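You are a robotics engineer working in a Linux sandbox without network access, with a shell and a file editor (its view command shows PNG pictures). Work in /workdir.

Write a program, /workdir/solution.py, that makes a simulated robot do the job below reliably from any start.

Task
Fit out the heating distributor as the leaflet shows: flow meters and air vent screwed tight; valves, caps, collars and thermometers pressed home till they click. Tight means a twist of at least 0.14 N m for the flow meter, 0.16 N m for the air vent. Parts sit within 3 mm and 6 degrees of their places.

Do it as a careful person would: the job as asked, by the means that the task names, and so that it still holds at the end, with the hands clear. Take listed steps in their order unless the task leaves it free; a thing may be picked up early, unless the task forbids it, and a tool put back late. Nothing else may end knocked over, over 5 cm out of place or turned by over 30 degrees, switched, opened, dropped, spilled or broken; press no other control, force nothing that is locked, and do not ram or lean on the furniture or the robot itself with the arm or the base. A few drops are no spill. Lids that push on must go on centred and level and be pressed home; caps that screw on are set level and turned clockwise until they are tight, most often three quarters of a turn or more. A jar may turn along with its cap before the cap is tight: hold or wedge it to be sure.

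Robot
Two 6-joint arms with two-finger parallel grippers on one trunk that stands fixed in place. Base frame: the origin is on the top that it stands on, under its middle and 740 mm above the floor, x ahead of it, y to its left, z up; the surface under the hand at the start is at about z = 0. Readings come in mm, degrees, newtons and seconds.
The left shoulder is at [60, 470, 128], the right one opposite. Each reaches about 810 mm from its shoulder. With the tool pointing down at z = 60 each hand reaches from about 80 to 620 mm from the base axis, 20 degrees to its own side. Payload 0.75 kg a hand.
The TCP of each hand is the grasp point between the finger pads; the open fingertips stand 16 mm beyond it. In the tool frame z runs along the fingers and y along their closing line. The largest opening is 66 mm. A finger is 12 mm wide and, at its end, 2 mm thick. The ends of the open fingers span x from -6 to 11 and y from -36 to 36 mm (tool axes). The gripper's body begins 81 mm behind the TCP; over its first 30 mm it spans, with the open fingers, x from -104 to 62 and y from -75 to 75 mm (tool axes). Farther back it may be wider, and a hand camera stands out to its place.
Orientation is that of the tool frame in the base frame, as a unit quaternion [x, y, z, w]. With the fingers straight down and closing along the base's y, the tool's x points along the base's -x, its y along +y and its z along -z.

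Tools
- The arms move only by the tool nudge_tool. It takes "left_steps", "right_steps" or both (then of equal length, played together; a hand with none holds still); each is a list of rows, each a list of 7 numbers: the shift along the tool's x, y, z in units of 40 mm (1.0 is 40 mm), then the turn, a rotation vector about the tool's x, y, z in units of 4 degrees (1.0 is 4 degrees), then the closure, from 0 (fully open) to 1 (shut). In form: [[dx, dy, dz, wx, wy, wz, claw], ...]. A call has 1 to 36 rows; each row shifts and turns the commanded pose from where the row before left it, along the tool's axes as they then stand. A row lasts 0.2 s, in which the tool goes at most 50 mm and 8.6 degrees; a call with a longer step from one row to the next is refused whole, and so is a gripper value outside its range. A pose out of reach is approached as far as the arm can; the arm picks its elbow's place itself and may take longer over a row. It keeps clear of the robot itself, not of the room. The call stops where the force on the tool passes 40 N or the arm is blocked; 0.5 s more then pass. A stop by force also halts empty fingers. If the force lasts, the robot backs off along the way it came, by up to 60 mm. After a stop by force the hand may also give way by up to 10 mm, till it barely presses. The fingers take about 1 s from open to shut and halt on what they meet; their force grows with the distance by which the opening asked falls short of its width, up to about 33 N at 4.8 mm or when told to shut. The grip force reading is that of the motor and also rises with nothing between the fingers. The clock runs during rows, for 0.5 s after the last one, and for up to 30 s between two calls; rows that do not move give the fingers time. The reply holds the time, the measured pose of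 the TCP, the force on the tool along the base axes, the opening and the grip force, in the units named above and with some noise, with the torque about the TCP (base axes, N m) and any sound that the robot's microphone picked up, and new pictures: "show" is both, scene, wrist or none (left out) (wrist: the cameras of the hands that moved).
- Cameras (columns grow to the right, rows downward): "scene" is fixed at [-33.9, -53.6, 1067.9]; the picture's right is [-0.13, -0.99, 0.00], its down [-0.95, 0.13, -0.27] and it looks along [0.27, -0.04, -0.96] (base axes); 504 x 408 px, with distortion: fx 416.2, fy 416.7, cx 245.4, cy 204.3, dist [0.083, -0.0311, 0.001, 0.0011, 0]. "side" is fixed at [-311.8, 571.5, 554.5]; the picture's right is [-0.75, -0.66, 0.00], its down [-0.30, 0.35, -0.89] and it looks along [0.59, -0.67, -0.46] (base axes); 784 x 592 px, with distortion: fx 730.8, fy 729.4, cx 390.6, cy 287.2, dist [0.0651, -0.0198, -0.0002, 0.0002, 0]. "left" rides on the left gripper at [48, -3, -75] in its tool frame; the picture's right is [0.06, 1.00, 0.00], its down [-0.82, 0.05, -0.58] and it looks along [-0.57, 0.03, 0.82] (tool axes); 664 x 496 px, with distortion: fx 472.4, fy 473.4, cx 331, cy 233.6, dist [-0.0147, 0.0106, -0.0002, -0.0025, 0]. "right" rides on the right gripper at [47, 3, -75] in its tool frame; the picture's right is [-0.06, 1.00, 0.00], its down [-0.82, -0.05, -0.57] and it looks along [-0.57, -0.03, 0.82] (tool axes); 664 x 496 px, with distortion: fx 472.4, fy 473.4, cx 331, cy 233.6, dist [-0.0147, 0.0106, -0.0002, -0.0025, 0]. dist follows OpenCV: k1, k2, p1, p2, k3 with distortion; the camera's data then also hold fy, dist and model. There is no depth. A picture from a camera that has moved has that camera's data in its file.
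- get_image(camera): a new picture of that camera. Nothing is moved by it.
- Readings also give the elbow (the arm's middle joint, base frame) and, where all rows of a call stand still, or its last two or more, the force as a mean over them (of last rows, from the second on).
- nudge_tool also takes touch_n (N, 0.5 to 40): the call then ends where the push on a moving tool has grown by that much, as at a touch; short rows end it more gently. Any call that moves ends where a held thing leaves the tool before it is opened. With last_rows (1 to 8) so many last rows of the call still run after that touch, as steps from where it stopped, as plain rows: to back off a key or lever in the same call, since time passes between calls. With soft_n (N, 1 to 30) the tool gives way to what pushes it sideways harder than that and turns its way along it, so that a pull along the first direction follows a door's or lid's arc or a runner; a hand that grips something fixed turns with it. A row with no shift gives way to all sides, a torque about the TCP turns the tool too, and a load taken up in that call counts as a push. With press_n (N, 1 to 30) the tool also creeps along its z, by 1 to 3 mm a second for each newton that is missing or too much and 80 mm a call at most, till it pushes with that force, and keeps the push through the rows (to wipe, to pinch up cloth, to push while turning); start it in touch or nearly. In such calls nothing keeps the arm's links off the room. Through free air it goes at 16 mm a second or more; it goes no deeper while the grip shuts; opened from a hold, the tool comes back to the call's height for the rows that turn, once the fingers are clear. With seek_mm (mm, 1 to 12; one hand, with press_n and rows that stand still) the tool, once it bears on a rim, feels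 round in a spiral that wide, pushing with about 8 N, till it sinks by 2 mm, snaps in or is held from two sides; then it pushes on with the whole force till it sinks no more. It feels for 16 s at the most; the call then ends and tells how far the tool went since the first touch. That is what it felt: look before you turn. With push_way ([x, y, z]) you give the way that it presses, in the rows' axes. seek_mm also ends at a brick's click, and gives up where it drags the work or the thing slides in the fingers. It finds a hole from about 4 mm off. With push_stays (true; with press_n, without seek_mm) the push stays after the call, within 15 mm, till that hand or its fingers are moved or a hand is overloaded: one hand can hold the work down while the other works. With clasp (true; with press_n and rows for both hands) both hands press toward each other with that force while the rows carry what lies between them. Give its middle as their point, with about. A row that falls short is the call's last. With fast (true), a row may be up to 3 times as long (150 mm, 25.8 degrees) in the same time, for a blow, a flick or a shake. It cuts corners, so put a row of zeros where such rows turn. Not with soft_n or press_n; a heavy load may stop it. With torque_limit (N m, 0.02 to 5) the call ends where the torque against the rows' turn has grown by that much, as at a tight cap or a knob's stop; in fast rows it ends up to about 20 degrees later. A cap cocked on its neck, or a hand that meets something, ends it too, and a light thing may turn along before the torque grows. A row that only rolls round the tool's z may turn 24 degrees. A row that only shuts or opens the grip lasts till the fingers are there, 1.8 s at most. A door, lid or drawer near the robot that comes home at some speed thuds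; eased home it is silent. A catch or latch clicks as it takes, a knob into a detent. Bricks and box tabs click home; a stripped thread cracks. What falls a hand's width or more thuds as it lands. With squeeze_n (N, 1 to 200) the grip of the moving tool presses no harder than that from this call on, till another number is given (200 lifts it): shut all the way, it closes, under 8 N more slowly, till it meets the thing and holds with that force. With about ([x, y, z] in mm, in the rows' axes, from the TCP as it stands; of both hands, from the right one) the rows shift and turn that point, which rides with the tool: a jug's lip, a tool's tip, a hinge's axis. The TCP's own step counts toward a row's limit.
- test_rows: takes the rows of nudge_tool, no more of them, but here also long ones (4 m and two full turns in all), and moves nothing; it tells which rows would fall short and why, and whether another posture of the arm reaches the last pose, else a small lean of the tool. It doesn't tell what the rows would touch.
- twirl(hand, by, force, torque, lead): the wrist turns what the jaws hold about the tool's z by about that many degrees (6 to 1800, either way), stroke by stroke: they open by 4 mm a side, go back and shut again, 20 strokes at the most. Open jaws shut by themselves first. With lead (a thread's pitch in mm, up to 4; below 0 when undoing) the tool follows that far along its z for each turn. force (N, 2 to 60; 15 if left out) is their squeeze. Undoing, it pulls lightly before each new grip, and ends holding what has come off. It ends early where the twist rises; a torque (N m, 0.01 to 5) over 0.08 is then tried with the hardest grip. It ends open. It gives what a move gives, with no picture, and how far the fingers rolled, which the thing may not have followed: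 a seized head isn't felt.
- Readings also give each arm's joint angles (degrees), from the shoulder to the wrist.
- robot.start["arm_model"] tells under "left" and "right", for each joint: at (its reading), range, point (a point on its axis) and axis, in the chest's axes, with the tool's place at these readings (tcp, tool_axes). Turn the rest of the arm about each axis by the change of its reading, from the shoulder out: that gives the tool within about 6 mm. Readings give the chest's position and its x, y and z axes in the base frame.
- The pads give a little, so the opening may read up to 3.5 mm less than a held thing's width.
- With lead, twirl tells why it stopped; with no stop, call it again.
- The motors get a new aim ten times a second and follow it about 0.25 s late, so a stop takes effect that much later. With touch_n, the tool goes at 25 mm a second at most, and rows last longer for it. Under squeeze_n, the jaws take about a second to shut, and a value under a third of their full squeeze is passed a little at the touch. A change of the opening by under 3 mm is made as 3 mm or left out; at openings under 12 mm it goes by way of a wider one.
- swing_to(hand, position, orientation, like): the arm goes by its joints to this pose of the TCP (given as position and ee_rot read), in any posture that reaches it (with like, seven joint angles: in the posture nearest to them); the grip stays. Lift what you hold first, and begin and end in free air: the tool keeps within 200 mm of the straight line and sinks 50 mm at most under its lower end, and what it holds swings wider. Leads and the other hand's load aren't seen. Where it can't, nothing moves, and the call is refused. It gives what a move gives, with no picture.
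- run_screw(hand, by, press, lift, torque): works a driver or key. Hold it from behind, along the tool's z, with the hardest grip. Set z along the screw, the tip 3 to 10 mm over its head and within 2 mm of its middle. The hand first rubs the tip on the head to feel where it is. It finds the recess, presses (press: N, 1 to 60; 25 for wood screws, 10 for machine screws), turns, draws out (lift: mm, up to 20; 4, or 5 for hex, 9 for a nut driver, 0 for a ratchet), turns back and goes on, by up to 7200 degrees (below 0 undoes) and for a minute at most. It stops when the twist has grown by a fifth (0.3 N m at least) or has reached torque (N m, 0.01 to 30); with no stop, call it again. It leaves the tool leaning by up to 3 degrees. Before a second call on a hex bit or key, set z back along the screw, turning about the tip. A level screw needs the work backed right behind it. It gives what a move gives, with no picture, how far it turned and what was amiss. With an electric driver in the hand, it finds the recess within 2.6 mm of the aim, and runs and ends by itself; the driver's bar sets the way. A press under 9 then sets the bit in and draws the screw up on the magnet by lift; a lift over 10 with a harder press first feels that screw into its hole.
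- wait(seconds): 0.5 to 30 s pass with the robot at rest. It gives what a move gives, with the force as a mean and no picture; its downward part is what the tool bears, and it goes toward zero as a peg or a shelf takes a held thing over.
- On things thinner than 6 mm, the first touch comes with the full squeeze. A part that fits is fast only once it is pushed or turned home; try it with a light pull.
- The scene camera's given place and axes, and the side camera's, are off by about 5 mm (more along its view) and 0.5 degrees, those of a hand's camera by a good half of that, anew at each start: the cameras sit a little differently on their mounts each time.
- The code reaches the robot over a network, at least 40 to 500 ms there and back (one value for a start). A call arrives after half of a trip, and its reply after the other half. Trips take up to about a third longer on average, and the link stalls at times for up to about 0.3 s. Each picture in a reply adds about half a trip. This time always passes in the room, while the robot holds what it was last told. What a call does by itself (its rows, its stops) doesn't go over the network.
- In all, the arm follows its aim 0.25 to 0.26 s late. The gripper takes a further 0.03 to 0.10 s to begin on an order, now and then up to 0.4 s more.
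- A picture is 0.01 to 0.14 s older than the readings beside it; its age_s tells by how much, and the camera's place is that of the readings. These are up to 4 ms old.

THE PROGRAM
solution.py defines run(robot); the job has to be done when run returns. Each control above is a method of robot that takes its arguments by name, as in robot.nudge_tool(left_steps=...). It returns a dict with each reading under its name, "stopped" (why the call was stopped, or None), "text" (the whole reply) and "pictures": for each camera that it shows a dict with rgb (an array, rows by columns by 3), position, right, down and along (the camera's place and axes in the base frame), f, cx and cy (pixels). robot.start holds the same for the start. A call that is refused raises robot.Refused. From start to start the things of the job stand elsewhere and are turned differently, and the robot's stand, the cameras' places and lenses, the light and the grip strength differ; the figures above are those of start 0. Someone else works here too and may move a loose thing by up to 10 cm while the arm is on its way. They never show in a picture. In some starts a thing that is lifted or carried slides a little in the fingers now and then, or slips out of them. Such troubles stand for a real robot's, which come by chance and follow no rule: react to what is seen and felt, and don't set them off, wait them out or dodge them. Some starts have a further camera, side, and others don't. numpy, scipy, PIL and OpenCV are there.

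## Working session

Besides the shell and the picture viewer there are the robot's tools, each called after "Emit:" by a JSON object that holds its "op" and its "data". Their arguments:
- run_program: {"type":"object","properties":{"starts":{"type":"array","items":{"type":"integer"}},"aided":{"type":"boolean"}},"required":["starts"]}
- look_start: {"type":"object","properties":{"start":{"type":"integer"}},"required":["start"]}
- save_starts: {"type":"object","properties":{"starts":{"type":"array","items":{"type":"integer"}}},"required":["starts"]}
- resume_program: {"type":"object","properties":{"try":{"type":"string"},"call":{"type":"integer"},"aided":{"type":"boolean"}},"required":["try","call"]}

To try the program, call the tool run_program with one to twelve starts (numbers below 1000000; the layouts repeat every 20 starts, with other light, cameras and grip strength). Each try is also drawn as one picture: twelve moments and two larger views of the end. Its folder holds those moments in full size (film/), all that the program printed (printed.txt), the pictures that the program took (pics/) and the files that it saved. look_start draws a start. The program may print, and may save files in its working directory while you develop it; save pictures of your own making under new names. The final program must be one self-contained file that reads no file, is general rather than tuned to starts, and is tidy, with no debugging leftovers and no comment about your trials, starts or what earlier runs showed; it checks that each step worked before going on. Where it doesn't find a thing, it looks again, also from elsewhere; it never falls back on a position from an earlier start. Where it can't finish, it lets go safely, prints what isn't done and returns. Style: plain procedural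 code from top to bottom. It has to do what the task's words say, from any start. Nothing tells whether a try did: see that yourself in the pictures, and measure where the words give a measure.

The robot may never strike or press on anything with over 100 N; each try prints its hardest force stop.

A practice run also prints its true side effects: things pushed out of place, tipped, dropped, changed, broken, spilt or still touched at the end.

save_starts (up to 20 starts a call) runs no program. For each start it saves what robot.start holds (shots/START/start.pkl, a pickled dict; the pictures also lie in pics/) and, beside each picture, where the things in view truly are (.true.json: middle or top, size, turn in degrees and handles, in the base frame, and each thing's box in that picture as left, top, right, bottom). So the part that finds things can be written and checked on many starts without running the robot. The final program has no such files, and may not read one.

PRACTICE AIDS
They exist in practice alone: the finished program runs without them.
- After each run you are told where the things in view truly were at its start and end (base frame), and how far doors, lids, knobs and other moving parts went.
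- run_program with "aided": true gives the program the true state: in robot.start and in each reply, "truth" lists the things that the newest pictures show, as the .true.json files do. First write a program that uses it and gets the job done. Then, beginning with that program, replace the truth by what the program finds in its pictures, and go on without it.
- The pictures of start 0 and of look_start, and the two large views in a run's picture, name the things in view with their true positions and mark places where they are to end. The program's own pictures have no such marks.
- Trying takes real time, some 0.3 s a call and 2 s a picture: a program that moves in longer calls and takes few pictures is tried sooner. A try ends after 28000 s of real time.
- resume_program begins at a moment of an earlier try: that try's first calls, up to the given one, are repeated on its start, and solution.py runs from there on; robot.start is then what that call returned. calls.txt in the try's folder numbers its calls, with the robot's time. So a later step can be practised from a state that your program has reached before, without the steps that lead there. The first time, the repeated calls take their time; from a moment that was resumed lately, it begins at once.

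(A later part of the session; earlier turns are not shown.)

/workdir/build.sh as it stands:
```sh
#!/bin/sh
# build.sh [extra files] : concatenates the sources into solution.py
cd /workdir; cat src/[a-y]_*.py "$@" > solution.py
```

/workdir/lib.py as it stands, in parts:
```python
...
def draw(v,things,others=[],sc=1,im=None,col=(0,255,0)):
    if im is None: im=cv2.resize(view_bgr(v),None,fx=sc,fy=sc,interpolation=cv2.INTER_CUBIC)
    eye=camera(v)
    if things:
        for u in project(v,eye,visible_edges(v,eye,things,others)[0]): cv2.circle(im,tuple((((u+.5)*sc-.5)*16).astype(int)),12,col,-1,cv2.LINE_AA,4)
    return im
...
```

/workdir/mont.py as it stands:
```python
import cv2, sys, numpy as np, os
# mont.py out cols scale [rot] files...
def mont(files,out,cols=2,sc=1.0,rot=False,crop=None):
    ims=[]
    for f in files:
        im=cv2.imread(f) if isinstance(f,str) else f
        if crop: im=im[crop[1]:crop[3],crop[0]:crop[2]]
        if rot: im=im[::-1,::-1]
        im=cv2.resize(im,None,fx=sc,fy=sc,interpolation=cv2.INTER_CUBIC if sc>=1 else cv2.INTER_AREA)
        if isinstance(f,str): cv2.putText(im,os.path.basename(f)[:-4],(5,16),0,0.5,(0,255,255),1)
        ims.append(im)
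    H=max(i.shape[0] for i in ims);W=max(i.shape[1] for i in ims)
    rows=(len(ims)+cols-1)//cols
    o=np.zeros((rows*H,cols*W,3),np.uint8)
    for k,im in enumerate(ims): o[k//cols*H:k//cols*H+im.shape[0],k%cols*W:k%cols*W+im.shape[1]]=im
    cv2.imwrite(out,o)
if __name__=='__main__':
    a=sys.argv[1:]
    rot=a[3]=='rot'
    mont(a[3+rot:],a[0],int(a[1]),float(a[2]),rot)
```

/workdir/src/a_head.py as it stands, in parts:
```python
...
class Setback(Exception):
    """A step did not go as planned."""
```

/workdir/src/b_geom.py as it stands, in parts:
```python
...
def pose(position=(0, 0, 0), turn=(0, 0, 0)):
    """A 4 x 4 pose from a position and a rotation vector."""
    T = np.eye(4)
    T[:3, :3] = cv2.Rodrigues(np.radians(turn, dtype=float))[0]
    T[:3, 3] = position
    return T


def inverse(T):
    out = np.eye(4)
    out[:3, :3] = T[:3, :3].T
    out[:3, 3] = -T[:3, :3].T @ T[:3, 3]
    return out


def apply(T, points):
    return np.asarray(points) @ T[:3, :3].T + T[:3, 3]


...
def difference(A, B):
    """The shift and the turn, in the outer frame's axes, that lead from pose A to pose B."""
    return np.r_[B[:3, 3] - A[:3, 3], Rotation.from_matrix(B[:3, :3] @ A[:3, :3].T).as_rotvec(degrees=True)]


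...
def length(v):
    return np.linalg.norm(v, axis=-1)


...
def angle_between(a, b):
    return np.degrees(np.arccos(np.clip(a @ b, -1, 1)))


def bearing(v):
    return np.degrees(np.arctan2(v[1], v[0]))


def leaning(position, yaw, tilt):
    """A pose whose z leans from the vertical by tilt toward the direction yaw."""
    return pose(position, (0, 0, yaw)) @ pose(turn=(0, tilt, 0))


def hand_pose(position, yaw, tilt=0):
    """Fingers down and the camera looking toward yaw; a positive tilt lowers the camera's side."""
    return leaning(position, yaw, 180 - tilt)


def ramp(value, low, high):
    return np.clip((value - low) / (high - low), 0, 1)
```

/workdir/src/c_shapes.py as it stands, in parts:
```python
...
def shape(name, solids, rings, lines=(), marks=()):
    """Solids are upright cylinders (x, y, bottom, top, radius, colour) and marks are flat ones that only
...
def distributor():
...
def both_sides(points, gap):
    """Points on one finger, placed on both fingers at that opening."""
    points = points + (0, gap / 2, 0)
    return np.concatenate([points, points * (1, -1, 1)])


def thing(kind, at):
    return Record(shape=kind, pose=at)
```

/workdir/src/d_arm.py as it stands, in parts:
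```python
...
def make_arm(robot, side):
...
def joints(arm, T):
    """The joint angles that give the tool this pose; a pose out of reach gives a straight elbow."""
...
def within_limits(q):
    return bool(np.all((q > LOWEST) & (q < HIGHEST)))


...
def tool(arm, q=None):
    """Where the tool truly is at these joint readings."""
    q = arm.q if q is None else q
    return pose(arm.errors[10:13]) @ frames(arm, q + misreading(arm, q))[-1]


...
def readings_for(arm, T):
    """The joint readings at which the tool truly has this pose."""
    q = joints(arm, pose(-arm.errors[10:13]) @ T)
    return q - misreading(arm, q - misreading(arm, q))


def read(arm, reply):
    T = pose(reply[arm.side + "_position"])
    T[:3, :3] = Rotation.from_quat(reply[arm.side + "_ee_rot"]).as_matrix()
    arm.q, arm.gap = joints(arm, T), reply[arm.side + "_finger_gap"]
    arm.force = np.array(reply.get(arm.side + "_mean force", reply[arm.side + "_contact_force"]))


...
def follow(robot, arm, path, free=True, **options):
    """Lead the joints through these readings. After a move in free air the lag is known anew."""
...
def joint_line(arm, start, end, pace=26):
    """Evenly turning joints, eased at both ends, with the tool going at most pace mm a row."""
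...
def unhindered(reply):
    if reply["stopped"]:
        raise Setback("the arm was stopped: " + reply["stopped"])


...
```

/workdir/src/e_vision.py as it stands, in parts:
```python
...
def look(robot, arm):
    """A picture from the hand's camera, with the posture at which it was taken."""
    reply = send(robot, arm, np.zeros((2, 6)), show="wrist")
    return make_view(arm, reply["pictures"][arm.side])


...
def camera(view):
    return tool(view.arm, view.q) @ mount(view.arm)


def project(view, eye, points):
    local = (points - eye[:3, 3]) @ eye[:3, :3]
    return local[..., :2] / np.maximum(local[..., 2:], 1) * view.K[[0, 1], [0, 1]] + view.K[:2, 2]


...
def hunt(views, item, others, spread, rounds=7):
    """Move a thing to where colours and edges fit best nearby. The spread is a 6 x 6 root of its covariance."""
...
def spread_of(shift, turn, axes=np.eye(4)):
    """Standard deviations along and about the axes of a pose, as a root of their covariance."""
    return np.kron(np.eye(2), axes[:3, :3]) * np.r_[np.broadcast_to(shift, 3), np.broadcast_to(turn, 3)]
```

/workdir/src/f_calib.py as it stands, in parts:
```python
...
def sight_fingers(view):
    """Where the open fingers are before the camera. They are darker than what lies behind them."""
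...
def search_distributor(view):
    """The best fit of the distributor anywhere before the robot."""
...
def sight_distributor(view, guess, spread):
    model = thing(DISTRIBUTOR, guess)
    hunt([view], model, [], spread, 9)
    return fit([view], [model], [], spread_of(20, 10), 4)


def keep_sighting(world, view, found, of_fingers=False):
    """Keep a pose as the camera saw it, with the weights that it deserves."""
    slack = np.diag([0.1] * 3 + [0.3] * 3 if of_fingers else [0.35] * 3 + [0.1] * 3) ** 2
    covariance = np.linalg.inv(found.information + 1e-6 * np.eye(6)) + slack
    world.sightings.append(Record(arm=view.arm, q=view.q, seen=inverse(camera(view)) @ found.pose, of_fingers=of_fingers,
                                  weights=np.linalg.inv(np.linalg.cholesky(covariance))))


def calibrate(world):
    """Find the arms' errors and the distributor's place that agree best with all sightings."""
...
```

View /workdir/v/a.png

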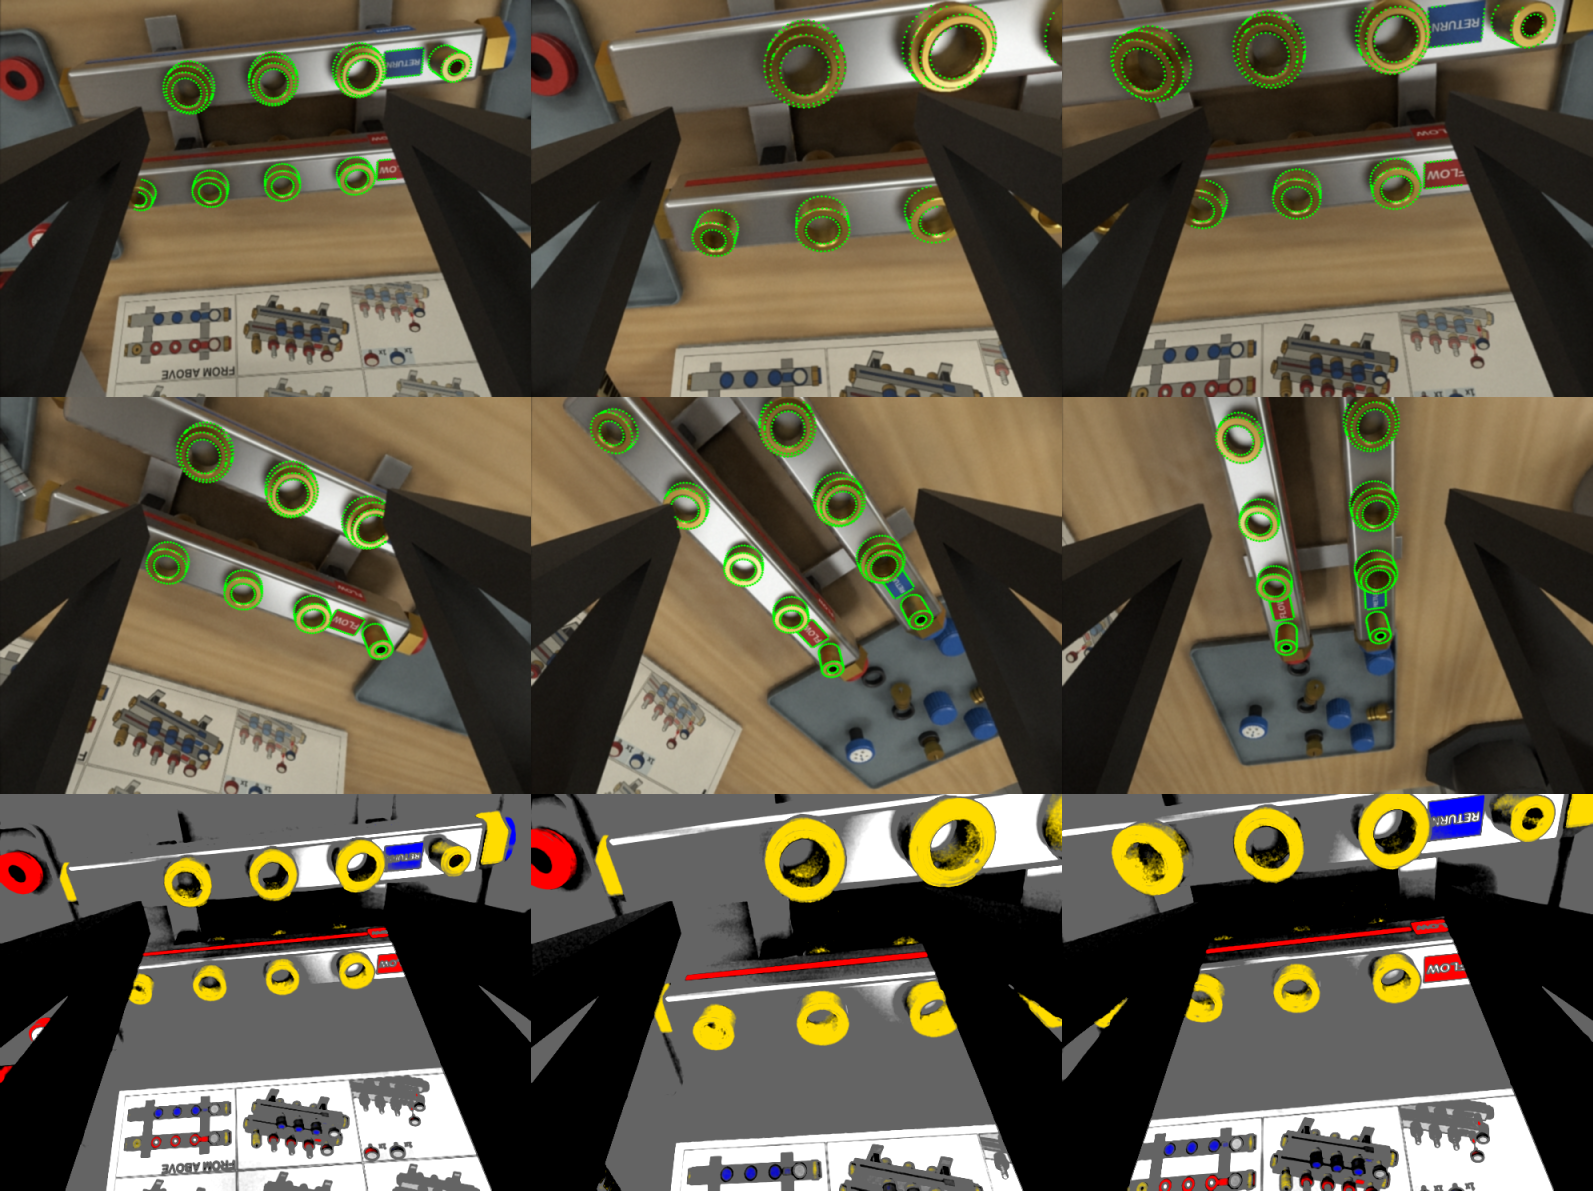

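```bash
cd /workdir; git init -q 2>/dev/null; git mv src/f_calib.py src/g_calib.py 2>/dev/null || mv src/f_calib.py src/g_calib.py
cat > src/f_room.py <<'E'


# ---------------------------------------------------------------- keeping clear

# Boxes (low and high corner) that the hands stay out of: round the robot's trunk, behind the trays, and the bars.
ROOM = np.array([[(-200, -70, 0), (70, 70, 900)], [(475, -900, 0), (900, 900, 420)]])
BARS = np.array([[(-60, -156, -90), (60, 156, BAR_TOP - MIDDLE)], [(-80, -100, -90), (80, 100, 6 - MIDDLE)]])
WALL_CORNER = np.array([(435, -900, 0), (900, -445, 900)])       # its y is reckoned from the distributor
ARM_BASE = shape("arm base", [(0, 0, -128, 90, 115, PLAIN)], [])


def finger_points():
    heights = np.r_[17, 14, 10:-73:-6]
    x0, x1, y0, y1 = (np.interp(-heights, -FINGER[:, 0], column) for column in FINGER.T[1:])
    return np.vstack([np.c_[x0 + share * (x1 - x0), y, heights] for share in np.linspace(0, 1, 4) for y in (y0, y1)])


def palm_points():
    points = []
    for low, high in PALM:
        grid = np.array(list(product(*(np.linspace(a, b, int((b - a) / 13) + 2) for a, b in zip(low, high)))))
        points.append(grid[np.any((grid == low) | (grid == high), axis=1)])
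    return np.vstack(points)


FINGER_POINTS, PALM_POINTS = finger_points(), palm_points()


def rim_points(item):
    angles = np.linspace(0, 2 * np.pi, 10, endpoint=False)
    return apply(item.pose, [(x + radius * np.cos(a), y + radius * np.sin(a), z)
                             for x, y, low, high, radius, _ in item.shape.solids for z in (low, high) for a in angles])


def outside_by(excess):
    return length(np.maximum(excess, 0)) + np.minimum(excess.max(-1), 0)


def box_distance(boxes, points):
    return outside_by(np.maximum(boxes[:, 0] - points[:, None], points[:, None] - boxes[:, 1])).min(1)


def thing_distance(item, points):
    local, solids = apply(inverse(item.pose), points)[:, None], item.shape.solids
    sideways = length(local[..., :2] - solids[:, :2]) - solids[:, 4]
    lengthways = np.maximum(solids[:, 2] - local[..., 2], local[..., 2] - solids[:, 3])
    return outside_by(np.stack([sideways, lengthways], -1)).min(1)


def distance_to_room(world, points, spared=()):
    """How far each point is from the nearest obstacle, counted up to 30 mm."""
    wall = WALL_CORNER + (0, world.distributor.pose[1, 3], 0)
    gaps = np.minimum(np.minimum(points[:, 2] - TRAY_FLOOR, 30), box_distance(np.vstack([ROOM, [wall]]), points))
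    for arm in world.arms:
        gaps = np.minimum(gaps, thing_distance(thing(ARM_BASE, pose(arm.shoulder)), points))
    low = np.flatnonzero(points[:, 2] < 125)
    if len(low):
        bars = box_distance(BARS, apply(inverse(world.distributor.pose), points[low]))
        gaps[low] = np.minimum(gaps[low], np.minimum(bars, thing_distance(world.distributor, points[low])))
    for item in world.things:
        near = np.flatnonzero(length(points - item.pose[:3, 3]) < item.shape.half + 45)
        if len(near) and not any(item is other for other in spared):
            gaps[near] = np.minimum(gaps[near], thing_distance(item, points[near]))
    return gaps


def clearance(world, hand, gap, held=None, spared=()):
    """The room to spare round the hand and what it holds. Points far from the fingertips need more of it."""
    points = np.vstack([both_sides(FINGER_POINTS, gap), PALM_POINTS] + ([rim_points(held)] if held else []))
    return (distance_to_room(world, apply(hand, points), spared) - 0.04 * np.maximum(-points[:, 2], 0)).min()


def travel(robot, world, arm, goal):
    """Go to a pose by the joints, lifting the arm at its shoulder as much as the way needs."""
    end, shoulder = readings_for(arm, goal), np.radians([0, -1, 0, 0, 0, 0])

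    def room(q):
        return clearance(world, tool(arm, q), arm.gap, arm.held)

    def is_open(start, finish, needed):
        return all(room(q) >= needed for q in joint_line(arm, start, finish, 14)[1:-1])

    at_start, at_end = room(arm.q), room(end)
    for first, last in sorted(product((0, 6, 12, 20, 30), repeat=2), key=sum):
        stops = [arm.q, arm.q + first * shoulder, end + last * shoulder, end]
        needs = [min(at_start - 2, 12), min(12, 12 if first else at_start - 2, 12 if last else at_end - 2), min(at_end - 2, 12)]
        legs = [leg for leg, used in zip(zip(stops, stops[1:], needs), (first, True, last)) if used]
        if all(is_open(*leg) for leg in legs):
            unhindered(follow(robot, arm, [q for start, finish, _ in legs for q in joint_line(arm, start, finish)]))
            return
    raise Setback("no free way")


def strain(arm, hand):
    """How awkward a pose is for the arm: near its full reach, its wrist nearly straight, or far wound up."""
    q = joints(arm, hand)
    if not within_limits(q):
        return np.inf
    _, _, bend, roll, pitch, twist = np.degrees(q)
    return 6 * ramp(-bend, -55, -15) ** 2 + 3 * ramp(-pitch, -35, -14) ** 2 + (roll / 150) ** 2 + (twist / 170) ** 4


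def looking_at(point, distance, yaw, tilt):
    """The hand's pose from which a point shows just beyond the open fingertips."""
    return hand_pose(point, yaw, tilt) @ pose(-np.array((48, 0, -75)) - distance * np.array((-0.47, 0, 0.88)))


def view_from(robot, world, arm, point, distance, turn=0, tilt=0, margin=15):
    """Look at a point, as nearly as is safe with this tilt and this turn from the arm's own direction."""
    outward = bearing(point - arm.shoulder)
    offers = [(looking_at(point, distance + back, outward + turn + more_turn, tilt + more_tilt),
               (more_turn / 40) ** 2 + (more_tilt / 15) ** 2 + back / 20)
              for back, more_turn, more_tilt in product((0, 30, 70), range(-160, 181, 20), range(-30, 31, 10))]
    for cost, hand in sorted(((cost + strain(arm, hand), hand) for hand, cost in offers), key=lambda offer: offer[0]):
        if np.isfinite(cost) and clearance(world, hand, arm.gap, arm.held) > margin:
            travel(robot, world, arm, hand)
            return look(robot, arm)
    raise Setback("no place to look from")


def park(robot, world, arm):
    travel(robot, world, arm, hand_pose(arm.shoulder + (230, 0, 110), 0))
E
cat >> src/g_calib.py <<'E'
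E
cat > x1.py <<'E'


import pickle, time
def run(robot):
    arms=[make_arm(robot,s) for s in('left','right')]
    world=Record(arms=arms,sightings=[],things=[],distributor=thing(DISTRIBUTOR,pose((305,0,MIDDLE))))
    shots=[];np.set_printoptions(suppress=True,precision=2,linewidth=200)
    global make_view
    mv=make_view
    def make_view(arm,pic):
        shots.append(dict(side=arm.side,q=arm.q,gap=arm.gap,pic=pic,tag=tag));return mv(arm,pic)
    tag='cal'
    try:
        for a in arms: park(robot,world,a)
        for a in arms:
            sg=1 if a.side=='right' else -1
            for k,(y,d,turn,tilt,mg) in enumerate([(0,270,-20,10,50),(-40,200,-70,-10,30),(-30,190,40,10,25),(40,190,0,25,20),(-50,170,150,-50,20),(-50,170,-110,-45,20),(-60,170,-60,35,20),(-30,170,80,-40,20)]):
                v=view_from(robot,world,a,apply(world.distributor.pose,(0,y*sg,0)),d,turn*sg,tilt,mg)
                f=sight_fingers(v)
                g=search_distributor(v) if k==0 else sight_distributor(v,world.distributor.pose,spread_of(6/k,2/k))
                print(a.side,k,np.degrees(a.q).round(),a.force.round(),round(f.quality,2),round(g.quality,2),g.count,difference(world.distributor.pose,g.pose))
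                if f.quality>.62: keep_sighting(world,v,f,True)
                if g.quality>.55:
                    keep_sighting(world,v,g)
                    if len(world.sightings)<3: world.distributor.pose=g.pose
                    calibrate(world)
            print(a.errors,difference(pose(),world.distributor.pose))
            park(robot,world,a)
        T={}
        for c in('scene','side'):
            for t in robot.get_image(camera=c)['truth']: T[(t['name'],tuple(t['centre']))]=t
        K={'flow meter':FLOW_METER,'air vent':AIR_VENT,'locking collar':COLLAR,'valve insert':VALVE,'valve cap':CAP,'red thermometer':RED_THERMOMETER,'blue thermometer':BLUE_THERMOMETER}
        for t in T.values():
            if t['name'] in K: world.things.append(thing(K[t['name']],leaning(t['centre'],t['yaw'],t['tilt'])))
        for a in arms:
            sg=1 if a.side=='right' else -1;tag='over'
            for y in(255,375): view_from(robot,world,a,np.array([325,world.distributor.pose[1,3]-sg*y,10]),330,0,-25)
            done=set()
            for it in world.things:
                key=(it.shape.name,it.pose[2,2]>.9)
                if it.pose[1,3]*sg>0 or key in done: continue
                done.add(key);tag=(it.shape.name,it.pose)
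                for turn,tilt in[(0,25),(90,0),(-90,-10),(0,-30)]:
                    try: view_from(robot,world,a,it.pose[:3,3],125,turn,tilt,12)
                    except Setback as e: print(e)
            park(robot,world,a)
    except Exception:
        import traceback;traceback.print_exc()
    pickle.dump((robot.start,shots,[a.errors for a in arms],world.distributor.pose),open('log.pkl','wb'))
E
./build.sh x1.py; python -c "import solution"
```

```text
(no output)
```

Emit:
{"op": "run_program", "data": {"starts": [0], "aided": true}}

```text
start 0: the program ran to its end; ended at 11 s after 2 calls; force stops 0; side effects: none; picture: runs/006_start0/film.png
truly, at the start (base frame, mm): heating distributor middle [290.0, -45.0, 47.0], turned -90.0 degrees; valve insert middle [338.0, 341.0, 21.0], turned -90.0 degrees; valve cap middle [268.0, 341.0, 18.0], turned -90.0 degrees; flow meter middle [329.0, -246.0, 19.0], turned -121.0 degrees; locking collar middle [247.0, -262.0, 10.0], turned 167.0 degrees; valve insert middle [324.0, 228.0, 16.0], turned 68.0 degrees; valve cap middle [296.0, 277.0, 18.0], turned 148.0 degrees; flow meter middle [311.0, -340.0, 16.0], turned -42.0 degrees; locking collar middle [260.0, -365.0, 10.0], turned -90.0 degrees; valve insert middle [240.0, 289.0, 16.0], turned 19.0 degrees; valve cap middle [240.0, 176.0, 18.0], turned 161.0 degrees; flow meter middle [330.0, -443.0, 37.0], turned -90.0 degrees; locking collar middle [260.0, -443.0, 10.0], turned -90.0 degrees; air vent middle [400.0, -443.0, 37.0], turned -90.0 degrees; red thermometer middle [400.0, -287.0, 23.0], turned -90.0 degrees; blue thermometer middle [407.0, 263.0, 23.0], turned -90.0 degrees
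truly, at the end (base frame, mm): heating distributor middle [290.0, -45.0, 47.0], turned -90.0 degrees; valve insert middle [338.0, 341.0, 21.0], turned -90.0 degrees; valve cap middle [268.0, 341.0, 18.0], turned -90.0 degrees; flow meter middle [329.0, -246.0, 19.0], turned -121.0 degrees; locking collar middle [247.0, -262.0, 10.0], turned 167.0 degrees; valve insert middle [324.0, 228.0, 16.0], turned 68.0 degrees; valve cap middle [296.0, 277.0, 18.0], turned 148.0 degrees; flow meter middle [311.0, -340.0, 16.0], turned -42.0 degrees; locking collar middle [260.0, -365.0, 10.0], turned -90.0 degrees; valve insert middle [240.0, 289.0, 16.0], turned 19.0 degrees; valve cap middle [240.0, 176.0, 18.0], turned 161.0 degrees; flow meter middle [330.0, -443.0, 37.0], turned -90.0 degrees; locking collar middle [260.0, -443.0, 10.0], turned -90.0 degrees; air vent middle [400.0, -443.0, 37.0], turned -90.0 degrees; red thermometer middle [400.0, -287.0, 23.0], turned -90.0 degrees; blue thermometer middle [407.0, 263.0, 23.0], turned -90.0 degrees
Traceback (most recent call last):
  File "solution.py", line 797, in run
    v=view_from(robot,world,a,apply(world.distributor.pose,(0,y*sg,0)),d,turn*sg,tilt,mg)
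  File "solution.py", line 696, in view_from
    raise Setback("no place to look from")
<run_path>.Setback: no place to look from
```

```bash
cd /workdir; python - <<'E'
import re
s=open('src/f_room.py').read()
s=s.replace('np.minimum(np.minimum(points[:, 2] - TRAY_FLOOR, 30), box','np.minimum(points[:, 2] - TRAY_FLOOR, box').replace('"""How far each point is from the nearest obstacle, counted up to 30 mm."""','"""How far each point is from the nearest obstacle; small things count only nearby."""')
open('src/f_room.py','w').write(s)
E
./build.sh x1.py
```

```text
(no output)
```

Emit:
{"op": "run_program", "data": {"starts": [0], "aided": true}}

```text
start 0: the program ran to its end; ended at 147 s after 35 calls; force stops 0; side effects: none; picture: runs/007_start0/film.png
truly, at the start (base frame, mm): heating distributor middle [290.0, -45.0, 47.0], turned -90.0 degrees; valve insert middle [338.0, 341.0, 21.0], turned -90.0 degrees; valve cap middle [268.0, 341.0, 18.0], turned -90.0 degrees; flow meter middle [329.0, -246.0, 19.0], turned -121.0 degrees; locking collar middle [247.0, -262.0, 10.0], turned 167.0 degrees; valve insert middle [324.0, 228.0, 16.0], turned 68.0 degrees; valve cap middle [296.0, 277.0, 18.0], turned 148.0 degrees; flow meter middle [311.0, -340.0, 16.0], turned -42.0 degrees; locking collar middle [260.0, -365.0, 10.0], turned -90.0 degrees; valve insert middle [240.0, 289.0, 16.0], turned 19.0 degrees; valve cap middle [240.0, 176.0, 18.0], turned 161.0 degrees; flow meter middle [330.0, -443.0, 37.0], turned -90.0 degrees; locking collar middle [260.0, -443.0, 10.0], turned -90.0 degrees; air vent middle [400.0, -443.0, 37.0], turned -90.0 degrees; red thermometer middle [400.0, -287.0, 23.0], turned -90.0 degrees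; blue thermometer middle [407.0, 263.0, 23.0], turned -90.0 degrees
truly, at the end (base frame, mm): heating distributor middle [290.0, -45.0, 47.0], turned -90.0 degrees; valve insert middle [338.0, 341.0, 21.0], turned -90.0 degrees; valve cap middle [268.0, 341.0, 18.0], turned -90.0 degrees; flow meter middle [329.0, -246.0, 19.0], turned -121.0 degrees; locking collar middle [247.0, -262.0, 10.0], turned 167.0 degrees; valve insert middle [324.0, 228.0, 16.0], turned 68.0 degrees; valve cap middle [296.0, 277.0, 18.0], turned 148.0 degrees; flow meter middle [311.0, -340.0, 16.0], turned -42.0 degrees; locking collar middle [260.0, -365.0, 10.0], turned -90.0 degrees; valve insert middle [240.0, 289.0, 16.0], turned 19.0 degrees; valve cap middle [240.0, 176.0, 18.0], turned 161.0 degrees; flow meter middle [330.0, -443.0, 37.0], turned -90.0 degrees; locking collar middle [260.0, -443.0, 10.0], turned -90.0 degrees; air vent middle [400.0, -443.0, 37.0], turned -90.0 degrees; red thermometer middle [400.0, -287.0, 23.0], turned -90.0 degrees; blue thermometer middle [407.0, 263.0, 23.0], turned -90.0 degrees
left 0 [-69.  19.  68.   5.  83. -27.] [-4. 12. -4.] 0.72 0.63 884 [-19.68 -64.76   0.82  -1.16  -1.78  -2.85]
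left 1 [-70.  43.  42.   1.  94. -53.] [-2.  6.  0.] 0.68 0.65 812 [ 2.15  0.37  0.8  -0.03  0.19 -0.1 ]
left 2 [-59.  35.  58.  -6.  79.  50.] [  6. -11.   1.] 0.76 0.64 897 [-0.99 -0.53  0.87 -0.36  0.3  -0.02]
left 3 [-69.  29.  73.   0.  51.   3.] [  7. -16.   2.] 0.77 0.62 619 [ 0.86 -0.44 -0.09  0.04 -0.33  0.06]
left 4 [-76.  22.  87.  37.  44. 121.] [  3. -14.   0.] 0.75 0.62 645 [ 0.57 -0.32  0.24 -0.    0.12  0.06]
left 5 [-47.  29.  79. -48.  60. -89.] [-8.  8. -1.] 0.79 0.62 653 [-0.62 -0.23 -0.31  0.1  -0.09 -0.07]
left 6 [-75.  15. 102.  31.  35. -49.] [-0.  1.  3.] 0.78 0.59 719 [-0.11 -0.03  0.21 -0.05  0.04 -0.02]
left 7 [-77.  40.  54.  30.  75. 107.] [-3. 18. -4.] 0.72 0.61 795 [-0.37  0.14  0.13 -0.11  0.14 -0.03]
[ 0.59 -0.22  0.45 -0.57  1.21 -2.65  0.    0.    0.28  0.18  0.01  0.02  1.87  0.58  0.67 -3.84  0.1   0.45 -0.01] [286.94 -50.05  84.81   0.     0.     0.4 ]
right 0 [70.  9. 81. -5. 81. 28.] [ -4. -11.  -5.] 0.75 0.63 938 [11.61 11.19  2.3  -0.17 -4.18  2.62]
right 1 [60. 29. 63.  6. 90. 68.] [ -9. -14.  -6.] 0.71 0.6 678 [-0.09  0.34  0.25  0.32 -0.21 -0.12]
right 2 [ 53.  17.  83.   4.  71. -51.] [ 9. 13.  3.] 0.79 0.63 966 [-0.79 -0.19 -0.65 -0.03 -0.28  0.05]
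right 3 [66. 13. 96. -4. 44. -1.] [ 7. 13.  1.] 0.78 0.62 726 [ 1.38  1.02  0.33 -0.03 -0.14 -0.01]
right 4 [ 80.   5. 115. -65.  40. -90.] [ 3. 13. -1.] 0.74 0.57 507 [ 0.53  0.6   0.28 -0.19  0.28 -0.09]
right 5 [38. 15. 99. 46. 59. 82.] [-8. -7. -1.] 0.79 0.58 549 [-0.29  0.24 -0.18 -0.29 -0.28 -0.15]
right 6 [ 82.   9. 110. -44.  50.  84.] [-0. -1.  3.] 0.75 0.61 426 [ 0.15 -0.37 -0.21 -0.03  0.29 -0.05]
Traceback (most recent call last):
  File "solution.py", line 797, in run
    v=view_from(robot,world,a,apply(world.distributor.pose,(0,y*sg,0)),d,turn*sg,tilt,mg)
  File "solution.py", line 694, in view_from
    travel(robot, world, arm, hand)
    ~~~~~~^^^^^^^^^^^^^^^^^^^^^^^^^
  File "solution.py", line 669, in travel
    raise Setback("no free way")
<run_path>.Setback: no free way
```

```bash
cd /workdir; python - <<'E'
s=open('src/f_room.py').read()
a=s.index('def travel');b=s.index('def strain')
s=s[:a]+'''def route(world, arm, start, end):
    """A free way by the joints, with the arm lifted and drawn in as much as it needs, or None."""
    def room(q):
        return clearance(world, tool(arm, q), arm.gap, arm.held)

    def is_open(first, last, needed):
        return all(room(q) >= needed for q in joint_line(arm, first, last, 14)[1:-1])

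    def detours(q):
        needed = min(room(q) - 2, 12)
        lifts = [q + np.radians([0, -back, bend, 0, 0, 0]) for back, bend in ((7, 0), (15, 0), (28, 8), (45, 25), (60, 45))]
        return [(q, needed)] + [(lift, 12) for lift in lifts if lift[1] > LOWEST[1] and lift[2] < HIGHEST[2]]

    ups, downs = detours(start), detours(end)
    for i, k in sorted(product(range(len(ups)), range(len(downs))), key=sum):
        legs = [(start, ups[i][0], ups[0][1])] * (i > 0) + [(ups[i][0], downs[k][0], min(ups[i][1], downs[k][1]))]
        legs += [(downs[k][0], end, downs[0][1])] * (k > 0)
        if all(is_open(*leg) for leg in legs):
            return [q for first, last, _ in legs for q in joint_line(arm, first, last)]
    return None


def travel(robot, world, arm, goal):
    path = route(world, arm, arm.q, readings_for(arm, goal))
    if path is None:
        raise Setback("no free way")
    unhindered(follow(robot, arm, path))


'''+s[b:]
s=s.replace('''            travel(robot, world, arm, hand)
            return look(robot, arm)
''','''            path = route(world, arm, arm.q, readings_for(arm, hand))
            if path is not None:
                unhindered(follow(robot, arm, path))
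                return look(robot, arm)
''')
open('src/f_room.py','w').write(s)
E
./build.sh x1.py
```

```text
(no output)
```

Emit:
{"op": "run_program", "data": {"starts": [0], "aided": true}}

```text
start 0: the program ran to its end; ended at 484 s after 129 calls; force stops 0; side effects: none; picture: runs/008_start0/film.png
truly, at the start (base frame, mm): heating distributor middle [290.0, -45.0, 47.0], turned -90.0 degrees; valve insert middle [338.0, 341.0, 21.0], turned -90.0 degrees; valve cap middle [268.0, 341.0, 18.0], turned -90.0 degrees; flow meter middle [329.0, -246.0, 19.0], turned -121.0 degrees; locking collar middle [247.0, -262.0, 10.0], turned 167.0 degrees; valve insert middle [324.0, 228.0, 16.0], turned 68.0 degrees; valve cap middle [296.0, 277.0, 18.0], turned 148.0 degrees; flow meter middle [311.0, -340.0, 16.0], turned -42.0 degrees; locking collar middle [260.0, -365.0, 10.0], turned -90.0 degrees; valve insert middle [240.0, 289.0, 16.0], turned 19.0 degrees; valve cap middle [240.0, 176.0, 18.0], turned 161.0 degrees; flow meter middle [330.0, -443.0, 37.0], turned -90.0 degrees; locking collar middle [260.0, -443.0, 10.0], turned -90.0 degrees; air vent middle [400.0, -443.0, 37.0], turned -90.0 degrees; red thermometer middle [400.0, -287.0, 23.0], turned -90.0 degrees; blue thermometer middle [407.0, 263.0, 23.0], turned -90.0 degrees
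truly, at the end (base frame, mm): heating distributor middle [290.0, -45.0, 47.0], turned -90.0 degrees; valve insert middle [338.0, 341.0, 21.0], turned -90.0 degrees; valve cap middle [268.0, 341.0, 18.0], turned -90.0 degrees; flow meter middle [329.0, -246.0, 19.0], turned -121.0 degrees; locking collar middle [247.0, -262.0, 10.0], turned 167.0 degrees; valve insert middle [324.0, 228.0, 16.0], turned 68.0 degrees; valve cap middle [296.0, 277.0, 18.0], turned 148.0 degrees; flow meter middle [311.0, -340.0, 16.0], turned -42.0 degrees; locking collar middle [260.0, -365.0, 10.0], turned -90.0 degrees; valve insert middle [240.0, 289.0, 16.0], turned 19.0 degrees; valve cap middle [240.0, 176.0, 18.0], turned 161.0 degrees; flow meter middle [330.0, -443.0, 37.0], turned -90.0 degrees; locking collar middle [260.0, -443.0, 10.0], turned -90.0 degrees; air vent middle [400.0, -443.0, 37.0], turned -90.0 degrees; red thermometer middle [400.0, -287.0, 23.0], turned -90.0 degrees; blue thermometer middle [407.0, 263.0, 23.0], turned -90.0 degrees
left 0 [-70.  20.  68.   5.  83. -27.] [-4. 13. -6.] 0.72 0.64 878 [-19.83 -64.96   1.13  -1.28  -1.76  -2.84]
left 1 [-70.  42.  43.   1.  93. -53.] [-6. 19. -7.] 0.68 0.65 813 [ 2.16  0.46  0.73  0.11  0.11 -0.21]
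left 2 [-59.  34.  59.  -7.  78.  50.] [  8. -14.   3.] 0.77 0.65 897 [-0.91 -0.08  0.49 -0.25  0.29 -0.09]
left 3 [-68.  29.  73.   0.  51.   3.] [  7. -16.   2.] 0.81 0.62 608 [ 0.69 -0.2   0.15  0.08 -0.33  0.22]
left 4 [-76.  22.  87.  37.  43. 122.] [  3. -14.   0.] 0.79 0.62 649 [ 0.1  -0.6   0.19 -0.04  0.4  -0.02]
left 5 [-47.  29.  79. -47.  60. -89.] [-8.  8. -1.] 0.79 0.61 641 [-0.72 -0.25 -0.17  0.14  0.12 -0.1 ]
left 6 [-75.  15. 102.  31.  35. -49.] [ 1. -1.  6.] 0.76 0.59 730 [ 0.45  0.14 -0.21 -0.01 -0.01  0.03]
left 7 [-77.  41.  54.  29.  75. 107.] [-4. 17. -4.] 0.7 0.62 797 [ 0.23  0.16  0.12 -0.14 -0.    0.06]
[ 0.6  -0.24  0.17 -0.56  1.21 -2.58 -0.    0.07  0.15  0.11  0.01  0.02  1.67  0.54  0.69 -3.86  0.11  0.48 -0.01] [286.86 -49.66  84.83   0.     0.     0.33]
right 0 [70.  9. 81. -5. 81. 28.] [ -4. -12.  -6.] 0.75 0.63 934 [12.02 10.66  2.49 -0.15 -4.24  2.59]
right 1 [60. 29. 63.  6. 90. 68.] [ -9. -15.  -7.] 0.7 0.6 679 [-0.44  0.45  0.38  0.32 -0.09  0.07]
right 2 [ 53.  18.  83.   4.  71. -51.] [ 9. 13.  3.] 0.77 0.63 962 [-0.47 -0.38 -0.91 -0.12 -0.29 -0.01]
right 3 [66. 13. 96. -4. 45. -1.] [ 7. 14.  1.] 0.77 0.62 741 [ 0.92  0.67 -0.01 -0.1  -0.2  -0.03]
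right 4 [ 80.   5. 115. -66.  40. -89.] [ 3. 13. -1.] 0.74 0.58 500 [ 0.85  0.05 -0.31 -0.24  0.25 -0.24]
right 5 [38. 15. 99. 46. 59. 82.] [-7. -5.  1.] 0.78 0.58 552 [-0.24  0.14 -0.17 -0.28 -0.33 -0.08]
right 6 [ 82.   9. 110. -45.  50.  85.] [-1.  0.  5.] 0.76 0.6 428 [ 0.   -0.2   0.17  0.04  0.32  0.02]
right 7 [ 74.  38.  59. -32.  94. -68.] [ -5. -18.  -5.] 0.75 0.6 669 [ 0.15 -0.64 -0.19  0.17  0.15  0.13]
[-1.41 -0.29  0.21  4.01  1.55  1.4   0.01  0.    0.06  0.2   0.03 -1.17  1.72  0.04 -0.03 -3.46  0.02 -0.15 -0.  ] [284.73 -48.9   84.67   0.     0.     0.09]
```

```bash
cd /workdir; cat >> lib.py <<'E'
def load(path):
    start,shots,errs,dp=pickle.load(open(path,'rb'))[:4]
    robot=Record(start=start);arms={h:make_arm(robot,h) for h in('left','right')}
    for a,e in zip(arms.values(),errs): a.errors=e
    world=Record(arms=list(arms.values()),sightings=[],things=[],distributor=thing(DISTRIBUTOR,dp))
    def mk(s):
        a=arms[s['side']];a.q=s['q'];a.gap=s['gap'];v=make_view(a,s['pic']);v.tag=s.get('tag');return v
    return world,shots,mk
KINDS={k.name:k for k in(FLOW_METER,AIR_VENT,COLLAR,VALVE,CAP,RED_THERMOMETER,BLUE_THERMOMETER)}
def crop(v,im,pt,sc,w=130,h=130):
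    u=(project(v,camera(v),pt)*sc).astype(int);im=cv2.copyMakeBorder(im,*[int(300*sc)]*4,0);u+=int(300*sc)
    return im[u[1]-int(h*sc):u[1]+int(h*sc),u[0]-int(w*sc):u[0]+int(w*sc)]
def axis(T): return np.r_[T[:3,3],bearing(T[:3,2]),angle_between(T[:3,2],UP)]
E
cat > t2.py <<'E'
from lib import *
world,shots,mk=load('runs/008_start0/log.pkl')
G={}
for s in shots:
    if isinstance(s['tag'],tuple): G.setdefault(s['tag'][1].tobytes(),[]).append(s)
ims=[];out=[]
for ss in G.values():
    vs=[mk(s) for s in ss];name,T=ss[0]['tag'];it=thing(KINDS[name],T);t=time.time()
    hunt(vs,it,[],spread_of(5,5));f=fit(vs,[it],[],spread_of(5,5));it.pose=f.pose
    print(name,len(vs),axis(T),axis(f.pose),round(f.quality,2),round(time.time()-t,2));out.append((name,f.pose,ss))
    ims+=[crop(v,draw(v,[it],sc=1.5),f.pose[:3,3],1.5) for v in vs]
pickle.dump(out,open('t2.pkl','wb'))
mont(ims[:16],'v/a.png',4);mont(ims[16:],'v/b.png',4,.9)
E
python t2.py
```

```text
valve insert 4 [338.00 341.00  21.00   0.00   0.00] [331.47 343.03  21.04 -98.85   1.21] 0.4 0.33
cap 4 [268.00 341.00  18.00   0.00   0.00] [261.29 342.84  17.56  44.24   0.28] 0.49 0.34
valve insert 4 [324.00 228.00  16.00  68.00  81.00] [321.91 230.13  14.52  67.43  68.18] 0.16 0.35
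blue thermometer 4 [407.00 263.00  23.00   0.00   0.00] [401.43 265.05  23.15 -128.25   0.97] 0.53 0.37
flow meter 4 [329.00 -246.00  19.00 -121.00  87.00] [323.49 -244.70  18.56 -131.33  90.36] 0.19 0.36
collar 4 [247.00 -262.00  10.00   0.00   0.00] [241.23 -260.40  10.41 -104.16   0.40] 0.45 0.31
flow meter 4 [330.00 -443.00  37.00   0.00   0.00] [323.61 -441.82  34.24 112.27   0.26] 0.37 0.3
air vent 4 [400.00 -443.00  37.00   0.00   0.00] [393.54 -442.15  37.54  11.89   0.87] 0.36 0.37
red thermometer 4 [400.00 -287.00  23.00   0.00   0.00] [394.56 -286.21  23.55 132.21   0.57] 0.53 0.35
```

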